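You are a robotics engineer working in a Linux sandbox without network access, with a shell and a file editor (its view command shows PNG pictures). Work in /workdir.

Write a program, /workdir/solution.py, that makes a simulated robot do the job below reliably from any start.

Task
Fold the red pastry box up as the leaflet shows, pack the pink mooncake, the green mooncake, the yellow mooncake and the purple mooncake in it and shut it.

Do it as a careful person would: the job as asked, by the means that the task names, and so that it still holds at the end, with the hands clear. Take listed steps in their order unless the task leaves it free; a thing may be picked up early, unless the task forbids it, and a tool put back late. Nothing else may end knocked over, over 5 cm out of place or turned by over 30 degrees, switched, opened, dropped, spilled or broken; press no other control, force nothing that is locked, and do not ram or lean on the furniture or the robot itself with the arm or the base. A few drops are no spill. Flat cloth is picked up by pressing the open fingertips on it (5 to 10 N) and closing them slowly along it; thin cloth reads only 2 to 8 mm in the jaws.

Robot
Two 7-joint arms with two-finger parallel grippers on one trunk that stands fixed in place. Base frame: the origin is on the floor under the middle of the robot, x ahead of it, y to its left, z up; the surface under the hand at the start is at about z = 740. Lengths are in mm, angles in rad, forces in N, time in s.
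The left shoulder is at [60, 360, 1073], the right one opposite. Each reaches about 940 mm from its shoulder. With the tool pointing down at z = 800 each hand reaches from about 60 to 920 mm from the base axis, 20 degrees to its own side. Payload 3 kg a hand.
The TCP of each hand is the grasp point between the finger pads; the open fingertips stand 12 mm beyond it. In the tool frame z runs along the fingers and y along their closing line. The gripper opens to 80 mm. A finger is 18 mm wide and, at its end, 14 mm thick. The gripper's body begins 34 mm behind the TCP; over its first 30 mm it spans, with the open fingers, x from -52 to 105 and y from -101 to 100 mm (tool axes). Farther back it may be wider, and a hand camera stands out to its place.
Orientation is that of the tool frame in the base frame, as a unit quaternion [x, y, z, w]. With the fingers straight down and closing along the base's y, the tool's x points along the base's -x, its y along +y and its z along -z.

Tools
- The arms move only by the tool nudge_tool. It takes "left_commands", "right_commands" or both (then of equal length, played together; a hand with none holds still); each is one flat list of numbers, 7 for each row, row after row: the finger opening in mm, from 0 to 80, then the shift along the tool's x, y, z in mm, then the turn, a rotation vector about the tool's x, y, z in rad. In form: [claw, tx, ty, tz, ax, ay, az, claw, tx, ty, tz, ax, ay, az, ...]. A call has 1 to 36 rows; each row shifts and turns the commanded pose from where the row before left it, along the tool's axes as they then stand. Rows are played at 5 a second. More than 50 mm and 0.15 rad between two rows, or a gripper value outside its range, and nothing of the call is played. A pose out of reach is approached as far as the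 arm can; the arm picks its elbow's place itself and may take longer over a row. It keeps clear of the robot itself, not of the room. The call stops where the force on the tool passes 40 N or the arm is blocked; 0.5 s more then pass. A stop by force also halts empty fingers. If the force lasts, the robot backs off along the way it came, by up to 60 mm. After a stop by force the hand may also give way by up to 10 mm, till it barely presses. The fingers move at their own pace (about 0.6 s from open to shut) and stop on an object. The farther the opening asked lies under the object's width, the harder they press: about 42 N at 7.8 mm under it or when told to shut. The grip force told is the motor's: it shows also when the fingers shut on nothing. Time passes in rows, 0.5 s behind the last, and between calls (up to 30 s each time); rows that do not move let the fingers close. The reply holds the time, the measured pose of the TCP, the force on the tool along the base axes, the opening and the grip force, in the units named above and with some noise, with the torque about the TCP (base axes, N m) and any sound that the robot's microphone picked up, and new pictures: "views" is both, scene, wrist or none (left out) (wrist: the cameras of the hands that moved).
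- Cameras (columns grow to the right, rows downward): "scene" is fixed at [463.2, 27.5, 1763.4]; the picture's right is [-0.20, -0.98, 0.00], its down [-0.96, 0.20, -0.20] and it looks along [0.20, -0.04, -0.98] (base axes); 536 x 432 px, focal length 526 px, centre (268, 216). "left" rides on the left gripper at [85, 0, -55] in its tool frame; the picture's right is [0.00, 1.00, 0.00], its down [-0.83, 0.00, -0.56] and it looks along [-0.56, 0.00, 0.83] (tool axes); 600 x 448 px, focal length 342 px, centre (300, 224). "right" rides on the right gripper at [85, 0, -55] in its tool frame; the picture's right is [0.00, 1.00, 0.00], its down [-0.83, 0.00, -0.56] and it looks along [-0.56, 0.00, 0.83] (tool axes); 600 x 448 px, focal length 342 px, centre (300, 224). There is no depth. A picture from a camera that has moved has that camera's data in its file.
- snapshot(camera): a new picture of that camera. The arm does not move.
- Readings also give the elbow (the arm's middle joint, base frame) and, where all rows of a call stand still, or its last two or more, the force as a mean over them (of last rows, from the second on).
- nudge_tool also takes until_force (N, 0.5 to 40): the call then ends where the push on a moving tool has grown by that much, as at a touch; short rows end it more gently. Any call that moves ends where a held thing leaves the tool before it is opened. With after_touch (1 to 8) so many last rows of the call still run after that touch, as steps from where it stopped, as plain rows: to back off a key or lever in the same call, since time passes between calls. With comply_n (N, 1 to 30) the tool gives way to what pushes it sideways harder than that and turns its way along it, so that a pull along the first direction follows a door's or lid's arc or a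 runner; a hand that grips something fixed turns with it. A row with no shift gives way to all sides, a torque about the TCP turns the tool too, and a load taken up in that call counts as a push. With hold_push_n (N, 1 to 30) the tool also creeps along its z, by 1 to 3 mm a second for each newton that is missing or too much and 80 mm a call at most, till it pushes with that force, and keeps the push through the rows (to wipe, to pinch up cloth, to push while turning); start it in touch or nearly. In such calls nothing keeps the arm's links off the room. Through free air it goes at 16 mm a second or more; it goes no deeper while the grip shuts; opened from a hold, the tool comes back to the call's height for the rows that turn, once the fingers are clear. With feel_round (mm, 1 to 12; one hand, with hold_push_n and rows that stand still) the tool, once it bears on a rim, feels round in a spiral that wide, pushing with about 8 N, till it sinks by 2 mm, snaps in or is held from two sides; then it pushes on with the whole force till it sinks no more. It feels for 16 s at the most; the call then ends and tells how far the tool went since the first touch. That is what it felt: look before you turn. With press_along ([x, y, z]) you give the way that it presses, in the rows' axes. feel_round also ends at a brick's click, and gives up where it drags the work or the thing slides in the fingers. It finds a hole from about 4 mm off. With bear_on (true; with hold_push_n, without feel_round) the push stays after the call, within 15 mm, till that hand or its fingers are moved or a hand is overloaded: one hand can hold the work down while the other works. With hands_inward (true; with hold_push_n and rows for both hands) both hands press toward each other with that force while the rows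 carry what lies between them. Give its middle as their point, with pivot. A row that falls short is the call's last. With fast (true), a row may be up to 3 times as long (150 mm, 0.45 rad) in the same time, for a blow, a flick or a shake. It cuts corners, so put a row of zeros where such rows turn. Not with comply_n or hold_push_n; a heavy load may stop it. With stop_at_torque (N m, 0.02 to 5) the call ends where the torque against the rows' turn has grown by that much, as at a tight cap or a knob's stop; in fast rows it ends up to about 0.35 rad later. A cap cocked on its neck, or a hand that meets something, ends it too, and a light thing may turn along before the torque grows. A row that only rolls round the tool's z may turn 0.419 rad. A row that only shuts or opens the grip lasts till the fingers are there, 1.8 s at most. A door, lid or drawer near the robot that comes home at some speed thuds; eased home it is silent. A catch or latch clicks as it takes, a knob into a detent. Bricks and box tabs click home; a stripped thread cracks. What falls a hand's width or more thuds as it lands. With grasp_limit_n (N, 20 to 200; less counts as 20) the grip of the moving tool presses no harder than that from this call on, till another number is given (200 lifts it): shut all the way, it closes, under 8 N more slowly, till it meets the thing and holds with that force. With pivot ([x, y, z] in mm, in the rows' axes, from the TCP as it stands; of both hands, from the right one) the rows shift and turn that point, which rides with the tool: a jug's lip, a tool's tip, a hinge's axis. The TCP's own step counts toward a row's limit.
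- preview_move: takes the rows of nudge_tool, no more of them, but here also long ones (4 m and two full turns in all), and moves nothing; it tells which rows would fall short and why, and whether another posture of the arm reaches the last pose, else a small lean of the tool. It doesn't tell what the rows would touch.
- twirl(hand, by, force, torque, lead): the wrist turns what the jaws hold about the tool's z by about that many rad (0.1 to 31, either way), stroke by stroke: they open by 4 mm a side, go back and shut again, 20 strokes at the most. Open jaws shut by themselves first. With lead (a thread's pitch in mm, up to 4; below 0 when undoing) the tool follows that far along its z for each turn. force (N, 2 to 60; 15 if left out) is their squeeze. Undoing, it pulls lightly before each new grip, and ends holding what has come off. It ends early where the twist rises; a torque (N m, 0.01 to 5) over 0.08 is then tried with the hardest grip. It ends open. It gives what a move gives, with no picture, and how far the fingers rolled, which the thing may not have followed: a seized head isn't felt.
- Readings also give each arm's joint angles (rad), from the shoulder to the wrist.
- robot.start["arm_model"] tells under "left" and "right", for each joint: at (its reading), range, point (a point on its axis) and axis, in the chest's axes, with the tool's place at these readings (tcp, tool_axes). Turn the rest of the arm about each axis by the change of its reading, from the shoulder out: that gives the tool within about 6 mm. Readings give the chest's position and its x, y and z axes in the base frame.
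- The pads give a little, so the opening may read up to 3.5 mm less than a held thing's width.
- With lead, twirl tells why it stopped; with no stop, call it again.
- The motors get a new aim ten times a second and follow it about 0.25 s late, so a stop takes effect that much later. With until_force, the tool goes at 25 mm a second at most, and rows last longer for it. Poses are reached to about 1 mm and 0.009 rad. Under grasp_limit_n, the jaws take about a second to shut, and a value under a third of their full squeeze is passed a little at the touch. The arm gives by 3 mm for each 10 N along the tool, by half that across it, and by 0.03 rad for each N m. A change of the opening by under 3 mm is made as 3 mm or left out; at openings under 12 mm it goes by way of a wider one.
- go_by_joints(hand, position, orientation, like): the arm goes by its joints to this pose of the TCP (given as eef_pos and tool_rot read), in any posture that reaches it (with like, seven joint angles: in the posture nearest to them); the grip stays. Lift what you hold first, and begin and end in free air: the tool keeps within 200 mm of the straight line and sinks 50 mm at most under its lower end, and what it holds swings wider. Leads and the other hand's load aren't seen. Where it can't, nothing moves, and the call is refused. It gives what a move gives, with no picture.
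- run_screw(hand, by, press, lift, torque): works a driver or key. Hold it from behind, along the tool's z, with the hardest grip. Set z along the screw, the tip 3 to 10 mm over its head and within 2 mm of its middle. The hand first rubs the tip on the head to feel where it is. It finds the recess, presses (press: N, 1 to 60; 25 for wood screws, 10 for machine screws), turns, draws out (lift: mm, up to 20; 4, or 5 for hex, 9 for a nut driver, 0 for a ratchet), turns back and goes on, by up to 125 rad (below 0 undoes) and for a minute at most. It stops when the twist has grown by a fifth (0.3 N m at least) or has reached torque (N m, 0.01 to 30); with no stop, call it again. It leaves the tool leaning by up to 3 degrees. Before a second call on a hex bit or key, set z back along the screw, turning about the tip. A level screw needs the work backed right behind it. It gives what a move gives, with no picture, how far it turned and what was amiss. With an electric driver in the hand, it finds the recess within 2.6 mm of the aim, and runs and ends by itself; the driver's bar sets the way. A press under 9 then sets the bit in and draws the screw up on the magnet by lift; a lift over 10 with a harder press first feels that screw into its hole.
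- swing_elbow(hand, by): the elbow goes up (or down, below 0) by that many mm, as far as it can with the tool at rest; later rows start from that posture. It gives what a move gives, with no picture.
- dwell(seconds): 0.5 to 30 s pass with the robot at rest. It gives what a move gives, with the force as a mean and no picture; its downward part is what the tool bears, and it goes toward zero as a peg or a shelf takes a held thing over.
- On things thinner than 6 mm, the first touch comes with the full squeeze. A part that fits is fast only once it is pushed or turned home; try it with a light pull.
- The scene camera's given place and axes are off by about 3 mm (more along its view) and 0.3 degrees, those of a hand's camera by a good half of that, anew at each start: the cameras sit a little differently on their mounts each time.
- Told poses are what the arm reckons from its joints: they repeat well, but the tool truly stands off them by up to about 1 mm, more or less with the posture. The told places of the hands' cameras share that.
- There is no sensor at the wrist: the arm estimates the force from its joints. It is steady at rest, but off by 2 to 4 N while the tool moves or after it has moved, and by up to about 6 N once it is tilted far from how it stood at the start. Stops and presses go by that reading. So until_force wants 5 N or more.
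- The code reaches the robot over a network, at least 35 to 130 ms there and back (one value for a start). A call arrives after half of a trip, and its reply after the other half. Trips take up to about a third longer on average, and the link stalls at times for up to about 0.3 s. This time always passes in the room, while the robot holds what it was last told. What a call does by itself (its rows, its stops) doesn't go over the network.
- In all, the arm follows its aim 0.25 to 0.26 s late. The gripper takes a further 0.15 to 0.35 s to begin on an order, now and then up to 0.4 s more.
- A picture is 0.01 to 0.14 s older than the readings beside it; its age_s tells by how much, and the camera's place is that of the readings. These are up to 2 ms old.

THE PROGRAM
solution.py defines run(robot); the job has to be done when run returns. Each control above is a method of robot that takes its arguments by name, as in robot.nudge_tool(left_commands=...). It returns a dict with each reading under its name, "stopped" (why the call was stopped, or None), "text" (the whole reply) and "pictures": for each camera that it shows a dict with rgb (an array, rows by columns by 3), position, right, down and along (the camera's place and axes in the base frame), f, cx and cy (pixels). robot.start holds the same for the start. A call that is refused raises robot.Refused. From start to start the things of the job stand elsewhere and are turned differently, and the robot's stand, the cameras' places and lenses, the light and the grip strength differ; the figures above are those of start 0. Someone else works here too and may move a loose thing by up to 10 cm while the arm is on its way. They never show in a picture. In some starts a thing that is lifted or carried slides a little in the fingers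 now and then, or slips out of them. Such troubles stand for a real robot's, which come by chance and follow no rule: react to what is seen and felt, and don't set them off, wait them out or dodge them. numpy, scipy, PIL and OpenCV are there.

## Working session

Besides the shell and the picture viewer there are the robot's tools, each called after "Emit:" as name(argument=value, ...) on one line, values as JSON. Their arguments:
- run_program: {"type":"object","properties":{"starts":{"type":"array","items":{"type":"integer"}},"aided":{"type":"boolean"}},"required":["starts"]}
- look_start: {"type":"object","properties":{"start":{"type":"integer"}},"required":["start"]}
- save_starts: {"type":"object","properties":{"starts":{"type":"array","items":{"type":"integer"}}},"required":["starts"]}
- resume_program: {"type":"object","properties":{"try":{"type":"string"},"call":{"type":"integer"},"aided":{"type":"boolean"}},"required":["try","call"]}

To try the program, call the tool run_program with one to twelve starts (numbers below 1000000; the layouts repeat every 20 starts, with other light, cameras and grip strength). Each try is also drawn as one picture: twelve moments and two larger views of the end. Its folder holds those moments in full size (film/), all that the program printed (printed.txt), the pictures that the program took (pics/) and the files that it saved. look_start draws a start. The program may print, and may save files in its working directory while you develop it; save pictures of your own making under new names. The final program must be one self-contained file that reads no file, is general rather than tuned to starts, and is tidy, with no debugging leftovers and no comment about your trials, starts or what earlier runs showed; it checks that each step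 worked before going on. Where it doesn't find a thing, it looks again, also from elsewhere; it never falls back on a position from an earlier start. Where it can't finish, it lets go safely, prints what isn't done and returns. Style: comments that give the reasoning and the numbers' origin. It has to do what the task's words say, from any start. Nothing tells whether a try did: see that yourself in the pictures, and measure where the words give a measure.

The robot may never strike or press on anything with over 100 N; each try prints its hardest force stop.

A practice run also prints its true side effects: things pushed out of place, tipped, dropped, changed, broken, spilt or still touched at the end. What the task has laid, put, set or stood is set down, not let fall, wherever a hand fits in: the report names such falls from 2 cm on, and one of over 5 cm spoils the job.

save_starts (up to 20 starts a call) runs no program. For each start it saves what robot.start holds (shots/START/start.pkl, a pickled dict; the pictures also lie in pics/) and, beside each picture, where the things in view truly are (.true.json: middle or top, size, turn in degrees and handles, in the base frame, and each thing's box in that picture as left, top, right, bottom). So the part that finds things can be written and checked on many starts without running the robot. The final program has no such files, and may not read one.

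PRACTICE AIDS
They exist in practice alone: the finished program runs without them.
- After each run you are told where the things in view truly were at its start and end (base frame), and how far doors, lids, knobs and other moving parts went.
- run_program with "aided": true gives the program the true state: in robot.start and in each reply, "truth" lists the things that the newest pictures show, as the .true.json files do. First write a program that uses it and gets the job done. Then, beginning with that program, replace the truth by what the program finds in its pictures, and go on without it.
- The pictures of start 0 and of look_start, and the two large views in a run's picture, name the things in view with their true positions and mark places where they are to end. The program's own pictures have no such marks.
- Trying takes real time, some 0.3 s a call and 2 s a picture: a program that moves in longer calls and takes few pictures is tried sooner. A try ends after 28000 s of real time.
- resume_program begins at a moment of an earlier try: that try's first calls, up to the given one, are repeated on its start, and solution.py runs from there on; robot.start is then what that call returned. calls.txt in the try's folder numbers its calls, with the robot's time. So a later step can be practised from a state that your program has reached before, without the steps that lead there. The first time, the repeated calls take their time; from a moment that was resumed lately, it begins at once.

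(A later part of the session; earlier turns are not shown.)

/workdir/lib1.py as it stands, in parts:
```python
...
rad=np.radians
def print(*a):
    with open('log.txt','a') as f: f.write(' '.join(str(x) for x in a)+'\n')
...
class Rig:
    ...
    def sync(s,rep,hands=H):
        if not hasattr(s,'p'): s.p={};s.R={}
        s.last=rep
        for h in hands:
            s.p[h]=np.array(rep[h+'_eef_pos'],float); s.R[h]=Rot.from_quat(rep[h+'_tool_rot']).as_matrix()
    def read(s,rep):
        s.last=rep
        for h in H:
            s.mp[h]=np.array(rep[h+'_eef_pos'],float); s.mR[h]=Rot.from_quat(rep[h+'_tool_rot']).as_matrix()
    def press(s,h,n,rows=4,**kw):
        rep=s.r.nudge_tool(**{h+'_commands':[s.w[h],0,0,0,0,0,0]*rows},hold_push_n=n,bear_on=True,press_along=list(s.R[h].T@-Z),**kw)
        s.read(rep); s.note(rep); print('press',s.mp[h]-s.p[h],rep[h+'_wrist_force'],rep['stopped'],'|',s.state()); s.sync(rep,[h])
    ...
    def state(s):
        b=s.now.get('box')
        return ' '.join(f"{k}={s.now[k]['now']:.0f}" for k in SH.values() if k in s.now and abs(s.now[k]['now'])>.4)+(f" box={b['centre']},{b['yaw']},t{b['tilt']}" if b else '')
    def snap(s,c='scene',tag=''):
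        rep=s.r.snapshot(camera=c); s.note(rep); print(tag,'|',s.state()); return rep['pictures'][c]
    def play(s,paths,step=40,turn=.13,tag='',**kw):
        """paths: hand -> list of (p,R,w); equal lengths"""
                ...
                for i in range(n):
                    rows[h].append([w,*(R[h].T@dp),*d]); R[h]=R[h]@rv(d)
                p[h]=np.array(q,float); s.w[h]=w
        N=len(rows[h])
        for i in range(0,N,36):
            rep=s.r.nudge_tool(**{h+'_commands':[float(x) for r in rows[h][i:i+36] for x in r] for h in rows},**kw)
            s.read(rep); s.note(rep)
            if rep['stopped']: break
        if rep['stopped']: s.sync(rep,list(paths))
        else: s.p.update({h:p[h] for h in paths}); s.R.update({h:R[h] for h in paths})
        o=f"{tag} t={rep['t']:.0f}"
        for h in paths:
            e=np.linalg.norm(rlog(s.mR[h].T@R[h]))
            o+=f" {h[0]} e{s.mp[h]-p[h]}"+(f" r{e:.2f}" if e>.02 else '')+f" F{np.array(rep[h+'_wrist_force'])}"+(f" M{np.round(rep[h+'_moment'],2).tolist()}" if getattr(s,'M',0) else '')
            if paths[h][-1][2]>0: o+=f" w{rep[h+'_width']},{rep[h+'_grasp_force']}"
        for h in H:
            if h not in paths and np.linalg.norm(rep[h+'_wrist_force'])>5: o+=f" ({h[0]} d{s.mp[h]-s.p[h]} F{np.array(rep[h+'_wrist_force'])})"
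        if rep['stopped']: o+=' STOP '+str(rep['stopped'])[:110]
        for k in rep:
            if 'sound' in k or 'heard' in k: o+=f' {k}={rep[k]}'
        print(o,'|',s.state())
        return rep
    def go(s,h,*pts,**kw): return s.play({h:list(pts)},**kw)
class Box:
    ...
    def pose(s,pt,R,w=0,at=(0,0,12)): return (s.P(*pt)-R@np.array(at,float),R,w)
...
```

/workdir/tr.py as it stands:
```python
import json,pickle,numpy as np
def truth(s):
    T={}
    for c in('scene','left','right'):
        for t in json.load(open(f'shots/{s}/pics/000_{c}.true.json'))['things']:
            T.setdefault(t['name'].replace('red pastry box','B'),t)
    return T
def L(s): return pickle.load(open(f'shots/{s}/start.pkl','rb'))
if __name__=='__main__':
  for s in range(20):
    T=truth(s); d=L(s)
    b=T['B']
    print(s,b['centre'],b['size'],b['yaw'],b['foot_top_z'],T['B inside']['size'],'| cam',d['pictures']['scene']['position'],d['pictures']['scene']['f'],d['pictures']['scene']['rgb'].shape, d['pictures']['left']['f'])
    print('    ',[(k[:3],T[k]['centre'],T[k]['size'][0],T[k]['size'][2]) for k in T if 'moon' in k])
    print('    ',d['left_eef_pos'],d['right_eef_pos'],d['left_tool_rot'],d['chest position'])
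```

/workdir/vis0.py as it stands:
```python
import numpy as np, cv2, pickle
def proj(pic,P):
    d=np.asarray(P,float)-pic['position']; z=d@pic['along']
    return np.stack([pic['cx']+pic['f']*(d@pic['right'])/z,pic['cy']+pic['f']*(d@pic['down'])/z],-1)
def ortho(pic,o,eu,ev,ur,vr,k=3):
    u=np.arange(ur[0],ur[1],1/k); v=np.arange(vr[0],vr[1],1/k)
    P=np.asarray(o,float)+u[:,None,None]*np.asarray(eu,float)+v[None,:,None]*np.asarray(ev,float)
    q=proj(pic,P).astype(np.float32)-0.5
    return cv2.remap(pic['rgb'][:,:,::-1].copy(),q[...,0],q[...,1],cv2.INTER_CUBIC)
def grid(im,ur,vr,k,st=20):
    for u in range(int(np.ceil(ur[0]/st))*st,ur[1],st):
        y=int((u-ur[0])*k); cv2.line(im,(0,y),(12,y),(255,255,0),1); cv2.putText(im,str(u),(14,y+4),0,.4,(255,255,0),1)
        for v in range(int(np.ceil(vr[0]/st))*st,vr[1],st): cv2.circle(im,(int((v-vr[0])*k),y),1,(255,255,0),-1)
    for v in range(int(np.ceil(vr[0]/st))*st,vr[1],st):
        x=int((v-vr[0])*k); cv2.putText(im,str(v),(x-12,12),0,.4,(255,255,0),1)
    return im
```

Emit:
run_program(starts=[3], aided=true)

```text
start 3: the program ran to its end; ended at 72 s after 30 calls; force stops 0; side effects: pastry box is still touched; picture: runs/009_start3/film.png
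truly, at the start (base frame, mm): red pastry box middle [587.0, 116.0, 750.0], turned 180.0 degrees; pink mooncake middle [513.0, 362.0, 760.0], turned 149.0 degrees; red pastry box inside top [587.0, 114.0, 752.0], turned 180.0 degrees; green mooncake middle [546.0, -371.0, 757.0], turned -61.0 degrees; yellow mooncake middle [737.0, 293.0, 760.0], turned -5.0 degrees; purple mooncake middle [748.0, -278.0, 759.0], turned -95.0 degrees; red pastry box lid flap middle [585.0, -194.0, 750.0], turned to 0.0 degrees (shut 90.0, open 0.0); red pastry box right lid wing middle [493.0, -98.0, 750.0], turned to 0.0 degrees (shut 90.0, open 0.0); red pastry box lid middle [585.0, -95.0, 750.0], turned to 0.0 degrees (shut 90.0, open 0.0); red pastry box left lid wing middle [678.0, -99.0, 750.0], turned to 0.0 degrees (shut 90.0, open 0.0); red pastry box right back ear middle [483.0, 9.0, 750.0], turned to 0.0 degrees (shut 90.0, open 0.0); red pastry box back wall middle [586.0, 8.0, 750.0], turned to -0.0 degrees (shut 90.0, open 0.0); red pastry box right front ear middle [484.0, 224.0, 750.0], turned to -0.0 degrees (shut 90.0, open 0.0); maple pastry board middle [586.0, 22.0, 744.0], turned -90.0 degrees; red pastry box inner wall middle [588.0, 283.0, 750.0], turned to 0.0 degrees (shut 90.0, open 0.0); red pastry box wall top middle [588.0, 254.0, 750.0], turned to 0.0 degrees (shut 90.0, open 0.0)
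truly, at the end (base frame, mm): red pastry box middle [590.0, 116.0, 750.0], turned 180.0 degrees; pink mooncake middle [514.0, 362.0, 760.0], turned 149.0 degrees; red pastry box inside top [590.0, 115.0, 752.0], turned 180.0 degrees; green mooncake middle [546.0, -372.0, 757.0], turned -61.0 degrees; yellow mooncake middle [737.0, 293.0, 760.0], turned -5.0 degrees; purple mooncake middle [749.0, -278.0, 759.0], turned -96.0 degrees; red pastry box front wall middle [590.0, 225.0, 750.0], turned to 0.0 degrees (shut 90.0, open 0.0); red pastry box right side middle [486.0, 116.0, 750.0], turned to 0.0 degrees (shut 90.0, open 0.0); red pastry box wall top middle [590.0, 254.0, 750.0], turned to -0.0 degrees (shut 90.0, open 0.0); red pastry box right back ear middle [486.0, 9.0, 750.0], turned to 0.0 degrees (shut 90.0, open 0.0); red pastry box left side middle [693.0, 116.0, 750.0], turned to 0.0 degrees (shut 90.0, open 0.0); red pastry box left front ear middle [693.0, 224.0, 750.0], turned to 0.0 degrees (shut 90.0, open 0.0); red pastry box inner wall middle [590.0, 284.0, 750.0], turned to -0.0 degrees (shut 90.0, open 0.0); red pastry box right front ear middle [487.0, 224.0, 750.0], turned to 0.0 degrees (shut 90.0, open 0.0); maple pastry board middle [586.0, 22.0, 744.0], turned -90.0 degrees; red pastry box back wall middle [589.0, 8.0, 750.0], turned to 0.0 degrees (shut 90.0, open 0.0)
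truly, parts that move: red pastry box lid flap turns from 90 (shut) to 0 (open) degrees: 0 at the start, 0 to 0 on the way, 0 at the end; red pastry box right lid wing turns from 90 (shut) to 0 (open) degrees: 0 at the start, 0 to 0 on the way, 0 at the end; red pastry box lid turns from 90 (shut) to 0 (open) degrees: 0 at the start, 0 to 0 on the way, 0 at the end; red pastry box left lid wing turns from 90 (shut) to 0 (open) degrees: 0 at the start, 0 to 0 on the way, 0 at the end; red pastry box right back ear turns from 90 (shut) to 0 (open) degrees: 0 at the start, 0 to 0 on the way, 0 at the end; red pastry box back wall turns from 90 (shut) to 0 (open) degrees: -0 at the start, -0 to -0 on the way, 0 at the end; red pastry box right front ear turns from 90 (shut) to 0 (open) degrees: -0 at the start, -0 to -0 on the way, 0 at the end; red pastry box inner wall turns from 90 (shut) to 0 (open) degrees: 0 at the start, 0 to 0 on the way, -0 at the end
```

```bash
/workdir/lg
```

```text
/workdir/runs/009_start3/
above t=3 l e[ 0.1  0.2 -0.5] F[-0.5  0.8 -0.1] w79.9,0.0 r e[ 0.  -0.3 -0.2] F[2.3 0.  2.8] |  box=[587.0, 116.0, 750.0],180.0,t0
 t=5 l e[ 0.4 -0.7  0. ] F[-0.2  1.4  0.6] w79.9,0.0 r e[-0.1 -0.5  0.2] F[ 0.9 -1.1  1.8] |  box=[587.0, 116.0, 750.0],180.0,t0
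 |  box=[587.0, 116.0, 750.0],180.0,t0
press [ 0.7 -0.6 -3.4] [-6.5, 0.8, 23.3] None |  box=[587.0, 116.0, 750.0],180.0,t0
touch t=7 r e[-0.6 -0.6  0.6] F[ 0.  -0.2  2.3] (l d[ 0.1  0.  -0.1] F[-7.2  0.8 26.2]) |  box=[587.0, 116.0, 750.0],180.0,t0
edge t=9 r e[-3.7 -0.2  0.8] F[-9.9 -1.   6.3] (l d[ 0.5  0.  -0.1] F[-5.7  0.2 24.5]) |  box=[588.0, 116.0, 750.0],180.0,t0
a10 t=10 r e[-2.1 -0.8 -1.3] F[-2.8  1.4 -1.2] (l d[ 1.5  0.5 -0.2] F[-2.6  0.6 23.4]) | rS=9 box=[589.0, 116.0, 750.0],-180.0,t0
a20 t=12 r e[-0.3 -0.2 -0.3] F[0.2 0.5 0.6] (l d[ 1.7  0.4 -0.2] F[-2.6  0.5 23.7]) |  box=[589.0, 116.0, 750.0],-180.0,t0
a30 t=13 r e[-0.4 -0.3  0.3] F[ 1.  -0.8  0.3] (l d[ 1.7  0.4 -0.2] F[-2.2  0.4 23.5]) |  box=[589.0, 116.0, 750.0],-180.0,t0
a40 t=14 r e[-0.5 -0.6 -0.1] F[1.7 0.1 0.5] (l d[ 1.8  0.4 -0.2] F[-2.2  0.2 23.7]) |  box=[589.0, 116.0, 750.0],-180.0,t0
a50 t=16 r e[-0.9 -0.9 -0.3] F[-0.5 -0.1  0. ] (l d[ 1.8  0.4 -0.2] F[-2.2  0.5 23.7]) |  box=[589.0, 116.0, 750.0],-180.0,t0
a60 t=17 r e[-0.8 -0.4  0.1] F[-0.1  0.  -0.2] (l d[ 1.8  0.4 -0.2] F[-2.2  0.2 23.6]) |  box=[589.0, 116.0, 750.0],-180.0,t0
a70 t=18 r e[-0.3 -0.4  0.1] F[-0.2 -0.7  1. ] (l d[ 1.8  0.4 -0.2] F[-1.8  0.3 25.2]) |  box=[589.0, 116.0, 750.0],-180.0,t0
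s-12 t=20 r e[-0.4 -0.5 -0.1] F[1.2 0.7 0.3] (l d[ 1.8  0.4 -0.3] F[-1.4 -0.4 25.5]) |  box=[589.0, 116.0, 750.0],-180.0,t0
s-6 t=21 r e[-0.3 -0.5 -0.3] F[2.1 1.2 1.1] (l d[ 1.8  0.4 -0.3] F[-1.7 -0.3 25.9]) |  box=[589.0, 116.0, 750.0],-180.0,t0
s0 t=22 r e[-4.6 -0.7  1.1] F[1.9 0.2 1. ] (l d[ 1.9  0.4 -0.3] F[-1.4 -0.4 25.6]) |  box=[589.0, 116.0, 750.0],-180.0,t0
s6 t=24 r e[-10.6  -0.6   3.1] F[1.9 0.2 1. ] (l d[ 1.9  0.5 -0.3] F[-1.4 -0.3 25.7]) |  box=[589.0, 116.0, 750.0],-180.0,t0
s6 t=25 r e[-10.6  -0.7   3.1] F[1.9 0.2 1. ] (l d[ 1.9  0.5 -0.3] F[-1.5 -0.2 25.6]) |  box=[589.0, 116.0, 750.0],-180.0,t0
back t=26 r e[-10.6  -0.5   3.4] F[1.7 2.1 1.4] (l d[ 1.9  0.5 -0.3] F[-1.1 -0.1 25.2]) |  box=[589.0, 116.0, 750.0],-180.0,t0
s12 t=30 r e[-16.3  -0.7   3.2] F[ 0.3 -0.5  0.6] (l d[ 1.9  0.5 -0.3] F[-1.2 -0.3 25.6]) |  box=[589.0, 116.0, 750.0],-180.0,t0
back t=32 r e[-16.1  -0.3   3.5] F[2.1 1.9 1. ] (l d[ 1.9  0.5 -0.3] F[-0.9 -0.2 25.5]) |  box=[589.0, 116.0, 750.0],-180.0,t0
s18 t=36 r e[-22.2  -0.6   3.2] F[1.  1.3 1.4] (l d[ 2.   0.5 -0.3] F[-1.1 -0.3 25.5]) |  box=[590.0, 116.0, 750.0],-180.0,t0
back t=38 r e[-22.4  -0.6   3.3] F[ 1.7 -0.6 -0.3] (l d[ 2.   0.5 -0.3] F[-0.9 -0.7 25.4]) |  box=[590.0, 116.0, 750.0],-180.0,t0
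s24 t=42 r e[-29.   -0.6   3.6] F[ 0.2 -0.1  1.8] (l d[ 2.   0.5 -0.3] F[-1.  -0.3 25.6]) |  box=[590.0, 116.0, 750.0],180.0,t0
back t=44 r e[-28.5  -0.7   3.2] F[0.7 1.3 0.5] (l d[ 2.   0.5 -0.3] F[-0.6 -0.4 24.8]) |  box=[590.0, 116.0, 750.0],180.0,t0
s30 t=49 r e[-34.9  -0.6   3.5] F[ 0.  -1.3  1.4] (l d[ 2.   0.5 -0.3] F[-0.8 -0.2 25.5]) |  box=[590.0, 116.0, 750.0],180.0,t0
back t=52 r e[-33.9  -0.7   3.2] F[ 1.4 -0.9  1.4] (l d[ 2.   0.3 -0.1] F[-0.6 -0.2 25.1]) |  box=[590.0, 116.0, 750.0],180.0,t0
 |  box=[590.0, 116.0, 750.0],180.0,t0
 |  box=[590.0, 116.0, 750.0],180.0,t0
```

```bash
cd /workdir; cat > solution.py <<'E'
import sys
sys.path.insert(0,'/workdir')
from lib1 import *
from lib1 import print
def run(robot):
    g=Rig(robot); b=Box(g.T['box']['centre'],g.T['box']['yaw'])
    F,L=b.F,b.L
    Rh=b.R((0,-1),(0,-25)); Rp=b.R((0,1),(0,0))
    g.play({F:[b.pose((10,-55,80),Rh,80)],L:[b.pose((-150,60,80),Rp)]},tag='above')
    g.play({F:[b.pose((10,-55,10),Rh,80)],L:[b.pose((-150,60,8),Rp)]},step=20)
    g.snap()
    d=Rp.T@b.d(200,-60,30)
    rep=robot.preview_move(**{L+'_commands':[0,*(d/10),0,0,0]*10}); print({k:v for k,v in rep.items() if k!='truth'})
    rep=robot.preview_move(**{L+'_commands':[0,*(d),0,0,0]}); print({k:v for k,v in rep.items() if k!='truth'})
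    g.press(F,28)
    def P(s,z,lean=0):
        R=b.R((0,1),(-lean,0))
        return b.pose((-76.5+s,60,z),R,at=(0,13.5*np.sign(R[:,1]@b.u),12))
    g.go(L,P(-57,0),step=3,tag='touch')
    g.go(L,P(-53,0),step=2,tag='edge')
    for dz in (0,8,8,8,6):
        rep=g.go(L,*[(g.p[L]+Z*dz*i/4,Rp,0) for i in (1,2,3,4)],hold_push_n=7,press_along=list(Rp.T@b.u),tag=f'dz{dz}'); print(rep['text'].split('\n')[-1])
        g.sync(rep,[L])
        print('at',(g.p[L]-b.o)@b.u+13.5+76.5,g.p[L][2]-761)
    for s,z in ((-30,38),(-24,40),(-18,40),(-12,40),(-6,40),(0,40),(6,38)):
        g.go(L,P(s,z),step=2,tag=f's{s}')
    for s in (6,12,18,24,30):
        rep=g.go(L,P(s,38),step=3,tag=f's{s}');  print(rep['text'].split('\n')[-1])
        g.sync(rep,[L])
        g.go(L,P(-35,38),step=8,tag='back')
    g.snap()
    robot.dwell(seconds=20)
    g.snap()
E
```

```text
(no output)
```

Emit:
run_program(starts=[3], aided=true)

```text
start 3: the program ran to its end; ended at 73 s after 33 calls; force stops 0; side effects: pastry box is still touched; picture: runs/010_start3/film.png
truly, at the start (base frame, mm): red pastry box middle [587.0, 116.0, 750.0], turned 180.0 degrees; pink mooncake middle [513.0, 362.0, 760.0], turned 149.0 degrees; red pastry box inside top [587.0, 114.0, 752.0], turned 180.0 degrees; green mooncake middle [546.0, -371.0, 757.0], turned -61.0 degrees; yellow mooncake middle [737.0, 293.0, 760.0], turned -5.0 degrees; purple mooncake middle [748.0, -278.0, 759.0], turned -95.0 degrees; red pastry box lid flap middle [585.0, -194.0, 750.0], turned to 0.0 degrees (shut 90.0, open 0.0); red pastry box right lid wing middle [493.0, -98.0, 750.0], turned to 0.0 degrees (shut 90.0, open 0.0); red pastry box lid middle [585.0, -95.0, 750.0], turned to 0.0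 degrees (shut 90.0, open 0.0); red pastry box left lid wing middle [678.0, -99.0, 750.0], turned to 0.0 degrees (shut 90.0, open 0.0); red pastry box right back ear middle [483.0, 9.0, 750.0], turned to 0.0 degrees (shut 90.0, open 0.0); red pastry box back wall middle [586.0, 8.0, 750.0], turned to -0.0 degrees (shut 90.0, open 0.0); red pastry box right front ear middle [484.0, 224.0, 750.0], turned to -0.0 degrees (shut 90.0, open 0.0); maple pastry board middle [586.0, 22.0, 744.0], turned -90.0 degrees; red pastry box inner wall middle [588.0, 283.0, 750.0], turned to 0.0 degrees (shut 90.0, open 0.0); red pastry box wall top middle [588.0, 254.0, 750.0], turned to 0.0 degrees (shut 90.0, open 0.0)
truly, at the end (base frame, mm): red pastry box middle [590.0, 116.0, 750.0], turned 180.0 degrees; pink mooncake middle [514.0, 362.0, 760.0], turned 149.0 degrees; red pastry box inside top [590.0, 115.0, 752.0], turned 180.0 degrees; green mooncake middle [546.0, -372.0, 757.0], turned -61.0 degrees; yellow mooncake middle [737.0, 293.0, 760.0], turned -5.0 degrees; purple mooncake middle [749.0, -278.0, 759.0], turned -96.0 degrees; red pastry box front wall middle [590.0, 225.0, 750.0], turned to 0.0 degrees (shut 90.0, open 0.0); red pastry box right back ear middle [487.0, 9.0, 750.0], turned to 0.0 degrees (shut 90.0, open 0.0); red pastry box wall top middle [590.0, 255.0, 751.0], turned to -0.0 degrees (shut 90.0, open 0.0); red pastry box right side middle [487.0, 116.0, 750.0], turned to 0.0 degrees (shut 90.0, open 0.0); red pastry box left front ear middle [693.0, 224.0, 750.0], turned to 0.0 degrees (shut 90.0, open 0.0); red pastry box inner wall middle [590.0, 284.0, 751.0], turned to -0.0 degrees (shut 90.0, open 0.0); red pastry box left side middle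 [694.0, 116.0, 750.0], turned to 0.0 degrees (shut 90.0, open 0.0); red pastry box right front ear middle [487.0, 224.0, 750.0], turned to 0.0 degrees (shut 90.0, open 0.0); maple pastry board middle [586.0, 22.0, 744.0], turned -90.0 degrees; red pastry box back wall middle [590.0, 8.0, 750.0], turned to 0.0 degrees (shut 90.0, open 0.0)
truly, parts that move: red pastry box lid flap turns from 90 (shut) to 0 (open) degrees: 0 at the start, 0 to 0 on the way, 0 at the end; red pastry box right lid wing turns from 90 (shut) to 0 (open) degrees: 0 at the start, 0 to 0 on the way, 0 at the end; red pastry box lid turns from 90 (shut) to 0 (open) degrees: 0 at the start, 0 to 0 on the way, 0 at the end; red pastry box left lid wing turns from 90 (shut) to 0 (open) degrees: 0 at the start, 0 to 0 on the way, 0 at the end; red pastry box right back ear turns from 90 (shut) to 0 (open) degrees: 0 at the start, 0 to 0 on the way, 0 at the end; red pastry box back wall turns from 90 (shut) to 0 (open) degrees: -0 at the start, -0 to -0 on the way, 0 at the end; red pastry box right front ear turns from 90 (shut) to 0 (open) degrees: -0 at the start, -0 to -0 on the way, 0 at the end; red pastry box inner wall turns from 90 (shut) to 0 (open) degrees: 0 at the start, 0 to 0 on the way, -0 at the end
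```

```bash
W=900 /workdir/lg
```

```text
/workdir/runs/010_start3/
above t=3 l e[0.6 0.  0.1] F[-0.5  1.1  0.6] w79.9,0.0 r e[ 0.3  0.1 -0.1] F[ 2.4 -0.6  2.1] |  box=[587.0, 116.0, 750.0],180.0,t0
 t=4 l e[ 0.5 -0.5 -0.4] F[0.  0.3 0.1] w79.9,0.0 r e[ 0.  -0.4  0.1] F[1.3 0.6 2.3] |  box=[587.0, 116.0, 750.0],180.0,t0
 |  box=[587.0, 116.0, 750.0],180.0,t0
{'stopped': None, 'text': 'right hand would fall short: row 4, 5, 6, 7, 8, 9, 10 (row 4: the arm would meet the other arm; short by 13.0 mm and 0.0 rad; no clear posture reaches the last pose from here; it does with the tool turned by [0.262, 0.0, 0.0] rad about the base axes)', 'right hand would fall short': 'row 4, 5, 6, 7, 8, 9, 10 (row 4: the arm would meet the other arm; short by 13.0 mm and 0.0 rad; no clear posture reaches the last pose from here; it does with the tool turned by [0.262, 0.0, 0.0] rad about the base axes)', 'pictures': {}}
{'stopped': None, 'text': 'right hand would fall short: row 1 (row 1: the arm would meet the other arm; short by 140.0 mm and 0.0 rad; no clear posture reaches the last pose from here; it does with the tool turned by [0.262, 0.0, 0.0] rad about the base axes)', 'right hand would fall short': 'row 1 (row 1: the arm would meet the other arm; short by 140.0 mm and 0.0 rad; no clear posture reaches the last pose from here; it does with the tool turned by [0.262, 0.0, 0.0] rad about the base axes)', 'pictures': {}}
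press [ 0.9 -0.4 -3.5] [-7.8, 2.8, 27.7] None |  box=[587.0, 116.0, 750.0],180.0,t0
touch t=7 r e[-0.5 -0.6  0.4] F[ 0.5 -1.6  5.2] (l d[ 0.1 -0.1  0. ] F[-7.7  2.6 27.9]) |  box=[587.0, 116.0, 750.0],180.0,t0
edge t=8 r e[-0.8 -0.2  0.7] F[-2.9 -0.8  4.1] (l d[ 0.1 -0.1  0. ] F[-7.4  2.7 27.7]) |  box=[587.0, 116.0, 750.0],180.0,t0
dz0 t=10 r e[-0.4 -0.2  0.7] F[-6.5 -2.5  5.3] (l d[0.2 0.  0. ] F[-6.4  2.5 26.8]) |  box=[587.0, 116.0, 750.0],180.0,t0
chest axes: [[1.0, 0.0, 0.0009], [0.0, 1.0, 0.0002], [-0.0009, -0.0002, 1.0]]
at -53.39999999999998 0.7000000000000455
dz8 t=11 r e[ 2.4 -0.7 -2.2] F[-2.9 -1.2 -0.8] (l d[ 1.1  0.  -0.1] F[-5.4  1.5 26.8]) | rS=7 box=[589.0, 116.0, 750.0],180.0,t0
chest axes: [[1.0, 0.0, 0.0007], [0.0, 1.0, 0.0002], [-0.0007, -0.0002, 1.0]]
at -51.0 6.5
dz8 t=12 r e[ 2.5  0.1 -0.9] F[-4.7 -1.8 -1.3] (l d[ 2.1  0.5 -0.2] F[-3.5  1.5 27. ]) | rS=14 box=[590.0, 116.0, 750.0],-180.0,t0
chest axes: [[1.0, 0.0, 0.0007], [0.0, 1.0, 0.0002], [-0.0007, -0.0002, 1.0]]
at -48.5 13.600000000000023
dz8 t=14 r e[6.7 0.3 2.8] F[ 2.8 -1.4  0.7] (l d[ 2.1  0.5 -0.2] F[-3.5  1.4 27.1]) |  box=[590.0, 116.0, 750.0],-180.0,t0
chest axes: [[1.0, 0.0, 0.0006], [0.0, 1.0, 0.0002], [-0.0006, -0.0002, 1.0]]
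at -41.80000000000001 24.399999999999977
dz6 t=15 r e[14.2  0.2 -0.7] F[-1.  -2.7  0.2] (l d[ 2.1  0.5 -0.2] F[-3.4  1.4 26.8]) |  box=[590.0, 116.0, 750.0],-180.0,t0
chest axes: [[1.0, 0.0, 0.0006], [0.0, 1.0, 0.0002], [-0.0006, -0.0002, 1.0]]
at -27.60000000000001 29.700000000000045
s-30 t=17 r e[ 0.1 -0.3  0.7] F[ 0.3 -0.9 -1.5] (l d[ 2.2  0.5 -0.2] F[-3.4  1.4 27.1]) |  box=[590.0, 116.0, 750.0],-180.0,t0
s-24 t=18 r e[-0.4  0.3  0.6] F[ 0.9  0.2 -0.7] (l d[ 2.2  0.5 -0.2] F[-3.2  1.4 27. ]) |  box=[590.0, 116.0, 750.0],-180.0,t0
s-18 t=19 r e[-0.2  0.2  0.8] F[ 0.2 -0.2 -0.9] (l d[ 2.2  0.5 -0.2] F[-3.3  1.3 27.2]) |  box=[590.0, 116.0, 750.0],-180.0,t0
s-12 t=20 r e[-0.2  0.1  1.1] F[ 0.8  0.9 -0.2] (l d[ 2.2  0.5 -0.2] F[-3.2  1.5 27.2]) |  box=[590.0, 116.0, 750.0],-180.0,t0
s-6 t=22 r e[-0.3  0.1  0.7] F[1.9 1.5 1.3] (l d[ 2.3  0.5 -0.2] F[-3.2  1.5 27.4]) |  box=[590.0, 116.0, 750.0],-180.0,t0
s0 t=23 r e[-0.1 -0.   1.1] F[-0.1  2.5  0.7] (l d[ 2.3  0.5 -0.2] F[-3.1  1.4 27. ]) |  box=[590.0, 116.0, 750.0],-180.0,t0
s6 t=24 r e[-0.2 -0.1  0.3] F[ 1.4 -1.5  1.7] (l d[ 2.3  0.5 -0.2] F[-3.   1.4 27.2]) |  box=[590.0, 116.0, 750.0],-180.0,t0
s6 t=25 r e[-0.1  0.1  0.6] F[ 1.4 -1.5  1.7] (l d[ 2.3  0.5 -0.2] F[-2.8  1.3 26.8]) |  box=[590.0, 116.0, 750.0],-180.0,t0
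chest axes: [[1.0, 0.0, 0.0006], [0.0, 1.0, 0.0002], [-0.0006, -0.0002, 1.0]]
back t=27 r e[ 0.   0.3 -0.6] F[2.7 0.8 0.8] (l d[ 2.3  0.5 -0.2] F[-2.7  1.3 26.7]) |  box=[590.0, 116.0, 750.0],-180.0,t0
s12 t=30 r e[-0.7  0.2  0.1] F[ 0.4 -0.7 -0.1] (l d[ 2.4  0.5 -0.2] F[-2.6  1.3 27. ]) |  box=[590.0, 116.0, 750.0],-180.0,t0
chest axes: [[1.0, 0.0, 0.0006], [0.0, 1.0, 0.0002], [-0.0006, -0.0002, 1.0]]
back t=32 r e[0.1 0.3 0.1] F[1.6 0.1 1.4] (l d[ 2.4  0.5 -0.2] F[-2.   1.2 26.1]) |  box=[590.0, 116.0, 750.0],-180.0,t0
s18 t=36 r e[-1.   0.2 -0.1] F[0.5 0.5 1.2] (l d[ 2.5  0.6 -0.2] F[-2.2  1.2 26.8]) |  box=[590.0, 116.0, 750.0],-180.0,t0
chest axes: [[1.0, 0.0, 0.0006], [0.0, 1.0, 0.0002], [-0.0006, -0.0002, 1.0]]
back t=38 r e[ 0.1 -0.3 -0.1] F[ 2.6 -1.4  0. ] (l d[ 2.5  0.6 -0.2] F[-1.9  1.  26.4]) |  box=[590.0, 116.0, 750.0],-180.0,t0
s24 t=43 r e[ 1.2 -0.  -0.2] F[ 1.2 -0.2  2.3] (l d[ 2.5  0.6 -0.2] F[-2.   1.4 26.8]) |  box=[590.0, 116.0, 750.0],-180.0,t0
chest axes: [[1.0, 0.0, 0.0006], [0.0, 1.0, 0.0002], [-0.0006, -0.0002, 1.0]]
back t=45 r e[ 1.2 -0.3 -0.2] F[ 2.1  0.5 -1.4] (l d[ 2.5  0.6 -0.2] F[-1.8  1.4 26.6]) |  box=[590.0, 116.0, 750.0],-180.0,t0
s30 t=50 r e[ 1.1 -0.  -0.3] F[1.  0.8 0.6] (l d[ 2.6  0.6 -0.2] F[-1.7  1.3 26.5]) |  box=[590.0, 116.0, 750.0],-180.0,t0
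chest axes: [[1.0, 0.0, 0.0006], [0.0, 1.0, 0.0002], [-0.0006, -0.0002, 1.0]]
back t=52 r e[ 0.7 -0.2 -0.5] F[1.9 0.1 0.5] (l d[ 2.6  0.6 -0.2] F[-1.5  1.3 26.1]) |  box=[590.0, 116.0, 750.0],-180.0,t0
 |  box=[590.0, 116.0, 750.0],-180.0,t0
 |  box=[590.0, 116.0, 750.0],180.0,t0
```

```bash
cd /workdir; python3 - <<'E'
s=open('lib1.py').read()
s=s.replace("        if rep['stopped']: s.sync(rep,list(paths))","        short=[k for k in rep if 'short' in k or 'note' in k]\n        if short: print('SHORT',{k:rep[k] for k in short})\n        if rep['stopped'] or short or 'hold_push_n' in kw: s.sync(rep,list(paths))")
s=s.replace("if h not in paths and np.linalg.norm(rep[h+'_wrist_force'])>5:","if h not in paths and getattr(s,'other',1) and np.linalg.norm(rep[h+'_wrist_force'])>5:")
s=s.replace("""(f" box={b['centre']},{b['yaw']},t{b['tilt']}" if b else '')""","""(f" box={b['centre'][0]:.0f},{b['centre'][1]:.0f},{b['centre'][2]:.0f},{b['yaw']:.0f}"+(f",t{b['tilt']}" if b['tilt'] else '') if b else '')""")
open('lib1.py','w').write(s)
E
cat > solution.py <<'E'
import sys
sys.path.insert(0,'/workdir')
from lib1 import *
from lib1 import print
def run(robot):
    g=Rig(robot); b=Box(g.T['box']['centre'],g.T['box']['yaw'])
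    F,L=b.F,b.L
    Rh=b.R((0,-1),(0,-25)); Rp=b.R((0,1),(0,0))
    g.play({F:[b.pose((10,-55,80),Rh,80)],L:[b.pose((-110,60,80),Rp)]},tag='above')
    g.play({F:[b.pose((10,-55,10),Rh,80)],L:[b.pose((-110,60,8),Rp)]},step=20)
    g.snap()
    g.go(F,b.pose((10,-55,3),Rh,80),b.pose((6,-55,-8),Rh,80),step=3,tag='hold')
    # friction of a finger on the card, then on the board
    for v,z in ((60,-1),(57,-1),(54,-1),(50,-1),(45,-1),(50,-1),(55,-1),(60,-1),(60,8)): g.go(L,b.pose((-110,v,z),Rp),step=2,tag=f'drag{v}')
    def P(s,z,lean=0):
        R=b.R((0,1),(-lean,0))
        return b.pose((-76.5+s,60,z),R,at=(0,13.5*np.sign(R[:,1]@b.u),12))
    for r in (46,44):
        g.go(L,P(-60,10),P(-60,0),step=6,tag='touch')
        g.go(L,P(-r,0),step=2,tag='edge')
        for a in (10,20,30,40,50,60,70):
            g.go(L,*[P(-53*np.cos(rad(x))+(53-r)*(1-x/140),53*np.sin(rad(x))) for x in (a-7.5,a-5,a-2.5,a)],tag=f'a{a}')
            if g.T['rS']['now']<a/2: break
        else: break
        g.go(L,P(-70,30))
    for s,z in ((-8,45),(-4,42),(0,40),(6,38)):
        g.go(L,P(s,z),step=2,tag=f's{s}')
    for s in (6,12,18,24,30):
        rep=g.go(L,P(s,38),step=3,tag=f's{s}')
        g.go(L,P(-35,38),step=8,tag='back')
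    g.snap()
    robot.dwell(seconds=20)
    g.snap()
E
```

```text
(no output)
```

Emit:
run_program(starts=[3], aided=true)

```text
start 3: the program ran to its end; ended at 85 s after 39 calls; force stops 1, the hardest at 40 N; side effects: pastry box is still touched; picture: runs/011_start3/film.png
truly, at the start (base frame, mm): red pastry box middle [587.0, 116.0, 750.0], turned 180.0 degrees; pink mooncake middle [513.0, 362.0, 760.0], turned 149.0 degrees; red pastry box inside top [587.0, 114.0, 752.0], turned 180.0 degrees; green mooncake middle [546.0, -371.0, 757.0], turned -61.0 degrees; yellow mooncake middle [737.0, 293.0, 760.0], turned -5.0 degrees; purple mooncake middle [748.0, -278.0, 759.0], turned -95.0 degrees; red pastry box lid flap middle [585.0, -194.0, 750.0], turned to 0.0 degrees (shut 90.0, open 0.0); red pastry box right lid wing middle [493.0, -98.0, 750.0], turned to 0.0 degrees (shut 90.0, open 0.0); red pastry box lid middle [585.0, -95.0, 750.0], turned to 0.0 degrees (shut 90.0, open 0.0); red pastry box left lid wing middle [678.0, -99.0, 750.0], turned to 0.0 degrees (shut 90.0, open 0.0); red pastry box right back ear middle [483.0, 9.0, 750.0], turned to 0.0 degrees (shut 90.0, open 0.0); red pastry box back wall middle [586.0, 8.0, 750.0], turned to -0.0 degrees (shut 90.0, open 0.0); red pastry box right front ear middle [484.0, 224.0, 750.0], turned to -0.0 degrees (shut 90.0, open 0.0); maple pastry board middle [586.0, 22.0, 744.0], turned -90.0 degrees; red pastry box inner wall middle [588.0, 283.0, 750.0], turned to 0.0 degrees (shut 90.0, open 0.0); red pastry box wall top middle [588.0, 254.0, 750.0], turned to 0.0 degrees (shut 90.0, open 0.0)
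truly, at the end (base frame, mm): red pastry box middle [637.0, 134.0, 750.0], turned -164.0 degrees; pink mooncake middle [514.0, 362.0, 760.0], turned 149.0 degrees; red pastry box inside top [638.0, 132.0, 752.0], turned -164.0 degrees; green mooncake middle [546.0, -372.0, 757.0], turned -61.0 degrees; yellow mooncake middle [744.0, 300.0, 760.0], turned -9.0 degrees; purple mooncake middle [749.0, -278.0, 759.0], turned -96.0 degrees; red pastry box front wall middle [607.0, 238.0, 751.0], turned to 0.0 degrees (shut 90.0, open 0.0); red pastry box wall top middle [599.0, 267.0, 751.0], turned to 0.0 degrees (shut 90.0, open 0.0); red pastry box right front ear middle [516.0, 211.0, 769.0], turned to -0.6 degrees (shut 90.0, open 0.0); red pastry box right side middle [546.0, 108.0, 769.0], turned to 44.8 degrees (shut 90.0, open 0.0); red pastry box inner wall middle [591.0, 295.0, 751.0], turned to 0.0 degrees (shut 90.0, open 0.0); red pastry box right back ear middle [575.0, 5.0, 769.0], turned to 0.1 degrees (shut 90.0, open 0.0); red pastry box left front ear middle [707.0, 266.0, 751.0], turned to 0.3 degrees (shut 90.0, open 0.0); red pastry box left side middle [736.0, 163.0, 751.0], turned to 0.2 degrees (shut 90.0, open 0.0); maple pastry board middle [586.0, 22.0, 744.0], turned -90.0 degrees; red pastry box back wall middle [667.0, 30.0, 750.0], turned to -0.0 degrees (shut 90.0, open 0.0)
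truly, parts that move: red pastry box lid flap turns from 90 (shut) to 0 (open) degrees: 0 at the start, 0 to 0 on the way, 0 at the end; red pastry box right lid wing turns from 90 (shut) to 0 (open) degrees: 0 at the start, 0 to 0 on the way, 0 at the end; red pastry box lid turns from 90 (shut) to 0 (open) degrees: 0 at the start, 0 to 0 on the way, 0 at the end; red pastry box left lid wing turns from 90 (shut) to 0 (open) degrees: 0 at the start, 0 to 0 on the way, 0 at the end; red pastry box right back ear turns from 90 (shut) to 0 (open) degrees: 0 at the start, 0 to 0.1 on the way, 0.1 at the end; red pastry box back wall turns from 90 (shut) to 0 (open) degrees: -0 at the start, -0 to -0 on the way, -0 at the end; red pastry box right front ear turns from 90 (shut) to 0 (open) degrees: -0 at the start, -13.4 to -0 on the way, -0.6 at the end; red pastry box inner wall turns from 90 (shut) to 0 (open) degrees: 0 at the start, 0 to 0 on the way, 0 at the end
```

```bash
W=200 /workdir/lg
```

```text
/workdir/runs/011_start3/
above t=3 l e[ 0.4 -0.3 -0.5] F[-0.7  1.3  0.2] w79.9,0.0 r e[ 0.2 -0.1  0.1] F[ 2.1 -0.5  2.5] |  box=587,116,750,180
 t=5 l e[ 0.3  0.2 -0.5] F[-0.3  1.3  0.6] w79.9,0.1 r e[ 0.1 -0.4  0.3] F[ 0.9 -1.2  2.1] |  box=587,116,750,180
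 |  box=587,116,750,180
hold t=7 l e[ 4.3  0.  14.2] F[-0.5 -1.4 30.9] w79.9,0.0 |  box=587,116,750,180
drag60 t=8 r e[-0.1 -1.   4.4] F[-0.7 -4.7 10.7] (l d[ 4.3  0.  14.2] F[-0.1 -1.3 30.4]) |  box=587,116,750,180
drag57 t=9 r e[ 0.  -3.7  4.5] F[-2.3 -9.7 14.3] (l d[ 4.3  0.1 14.2] F[ 0.2 -1.1 30.2]) |  box=587,116,750,180
drag54 t=10 r e[ 0.9 -3.3  4.3] F[-2.2 -8.  11.8] (l d[ 4.3  0.1 14.2] F[ 0.  -1.  30.4]) |  box=587,116,750,180
drag50 t=11 r e[ 1.4 -3.   4.5] F[ 1.  -9.5 11.9] (l d[ 4.3  0.2 14.2] F[ 0.  -0.9 30.6]) |  box=587,116,750,180
drag45 t=12 r e[ 1.9 -2.8  4.5] F[  0.4 -10.6  12.2] (l d[ 4.3  0.2 14.2] F[ 0.3 -0.9 30.4]) |  box=587,116,750,180
drag50 t=13 r e[1.9 2.4 4.4] F[4.4 0.6 8.2] (l d[ 4.3  0.3 14.2] F[-0.3 -1.  30.8]) |  box=587,116,750,180
drag55 t=15 r e[0.5 3.6 4.6] F[3.3 4.4 5.4] (l d[ 4.3  0.2 14.2] F[-0.1 -1.2 30.8]) |  box=587,116,750,180
drag60 t=16 r e[0.2 3.3 4.5] F[0.5 6.  7.2] (l d[ 4.3  0.2 14.2] F[-0.1 -1.3 30.7]) |  box=587,116,750,180
drag60 t=17 r e[-0.2 -0.2  0.1] F[ 1.8 -0.5  0.7] (l d[ 4.3  0.2 14.2] F[-0.7 -0.8 31.2]) |  box=587,116,750,180
touch t=20 r e[-0.7 -0.6  0.5] F[1.2 2.1 1. ] (l d[ 4.3  0.2 14.2] F[-0.2 -1.2 30.7]) |  box=587,116,750,180
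edge t=22 r e[-6.4 -0.5  0.6] F[-16.   -2.6   8.5] (l d[ 4.6  0.7 14.3] F[ 1.5 -0.6 29.3]) |  box=588,116,750,180
a10 t=23 r e[-3.9 -1.5 -2. ] F[-8.3 -2.1 -2.2] (l d[ 5.6  1.1 14.3] F[ 2.2  0.5 30.7]) | rS=7 box=589,117,750,-179
a20 t=24 r e[-4.2 -1.7 -2.9] F[-8.8 -2.6 -2.2] (l d[ 5.7  1.2 14.3] F[ 2.3  0.4 30.5]) | rS=16 box=589,117,750,-179
a30 t=26 r e[-3.5 -1.6 -1.3] F[-9.9 -3.3  1.1] (l d[ 5.7  1.2 14.3] F[ 2.8  0.5 30.6]) | rS=28 box=589,117,750,-179
a40 t=27 r e[-3.7 -1.6 -1.1] F[-9.  -2.2  3.5] (l d[ 5.8  1.2 14.3] F[ 2.8  0.7 30.4]) | rS=38 box=589,117,750,-179
a50 t=28 r e[-2.7 -1.7  0.3] F[-6.4 -2.1  3.7] (l d[ 5.8  1.2 14.3] F[ 2.8  0.6 30.5]) | rS=49 box=589,117,750,-179
a60 t=30 r e[-1.9 -1.4  0.7] F[-6.7 -3.5  3.2] (l d[ 5.9  1.2 14.3] F[ 2.9  0.6 30.5]) | rS=60 box=589,117,750,-179
a70 t=31 r e[-1.8 -1.2  0.8] F[-2.9 -2.5  3.4] (l d[ 5.9  1.3 14.3] F[ 3.   0.5 30.7]) | rS=70 box=589,117,750,-179
s-8 t=33 r e[-2.9  0.2  2.8] F[-6.5  0.8  9. ] (l d[ 5.9  1.3 14.3] F[ 3.4  0.2 30.4]) | rFE=-10 rS=75 box=589,117,750,-179
s-4 t=34 r e[-4.7  0.5  4.8] F[-14.3  -3.9  16.2] (l d[ 6.   1.3 14.3] F[ 4.2  0.4 29.8]) | rFE=-13 rS=76 box=590,117,750,-179
s0 t=35 r e[-6.3  0.5  6.2] F[-18.7  -5.8  20.8] (l d[ 6.3  1.9 14.3] F[ 6.2 -0.3 28.1]) | rFE=-13 rS=76 box=590,117,750,-179
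s6 t=36 r e[-7.5  0.8  7.5] F[-21.2  -5.3  23. ] (l d[ 6.9  3.6 14.2] F[ 8.2  2.2 27.6]) | rFE=-13 rS=78 box=592,119,750,-178
s6 t=37 r e[-7.3  0.8  7.4] F[-20.9  -5.3  22.8] (l d[ 7.   3.7 14.2] F[ 8.4  2.4 27.5]) | rFE=-13 rS=78 box=592,119,750,-178
back t=39 r e[-0.3 -0.5  0. ] F[ 1.5 -0.3  0.8] (l d[ 6.8  3.8 14.1] F[ 5.3  2.4 28.6]) | rFE=-1 rS=43 box=592,119,750,-178
s12 t=43 r e[-6.3 -1.7  0.2] F[-15.7  -7.3   9.5] (l d[ 8.2  5.  14.5] F[10.8  5.6 26.6]) | rFE=-12 rS=79 box=596,121,750,-175
back t=44 r e[-0.6 -0.8 -0.1] F[ 1.1 -1.6  1.5] (l d[ 7.7  4.5 14.3] F[ 7.3  5.3 28.1]) | rFE=-1 rS=44 box=596,121,750,-175
s18 t=48 r e[-6.9 -0.7  1.4] F[-17.7  -5.3   8.7] (l d[ 8.7  5.1 14.4] F[12.5  5.8 25.2]) | rFE=-11 rS=80 box=599,121,750,-174
back t=50 r e[-1.4 -0.6  0.1] F[1.8 0.8 2.8] (l d[ 8.1  4.6 14.3] F[ 9.5  5.  26.3]) | rFE=-1 rS=44 box=599,121,750,-174
s24 t=55 r e[-7.3 -1.1  1.2] F[ 0.3 -1.   2.3] STOP stopped in row 20 (left hand): the force on the tool passed its limit at 40 N (the readings are from after the | rFE=-1 rS=51 box=627,130,750,-167
back t=57 r e[-0.9 -0.1 -0.2] F[2.1 0.5 1.2] | rFE=-1 rS=45 box=627,130,750,-167
s30 t=62 r e[-0.1  0.3  0.4] F[-1.   0.6  4.1] | rFE=-1 rS=49 box=637,134,750,-164
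back t=64 r e[ 0.6 -0.3 -0.4] F[1.2 0.2 2.5] | rFE=-1 rS=45 box=637,134,750,-164
 | rFE=-1 rS=45 box=637,134,750,-164
 | rFE=-1 rS=45 box=637,134,750,-164
```

```bash
cd /workdir; python3 - <<'E'
from vis0 import *
from tr import *
ims=[]
for s in range(20):
    d=L(s);T=truth(s);b=T['B']
    a=np.radians(b['yaw']); ev=np.array([-np.sin(a),np.cos(a),0]); eu=np.array([np.cos(a),np.sin(a),0]); eu*=np.sign(eu[0])
    k=.46
    im=ortho(d['pictures']['scene'],[*b['centre'][:2],742],-eu,ev,(-330,200),(-340,520),k)
    for u in (243,200):
        cv2.line(im,(0,int((330-u)*k)),(400,int((330-u)*k)),(255,255,0) if u==243 else (255,0,0),1)
    for n,t in T.items():
        if 'moon' in n:
            q=np.array(t['centre'])-b['centre']; cv2.circle(im,(int((q@ev+340)*k),int((330-q@eu)*k)),int(23.5*k),(0,255,0),1)
    cv2.putText(im,f"{s} {b['centre'][0]:.0f},{b['centre'][1]:.0f}",(5,235),0,.6,(255,255,255),2); ims.append(im)
cv2.imwrite('v/a.png',np.vstack([np.hstack(ims[i:i+4]) for i in range(0,20,4)]))
E
```

```text
(no output)
```

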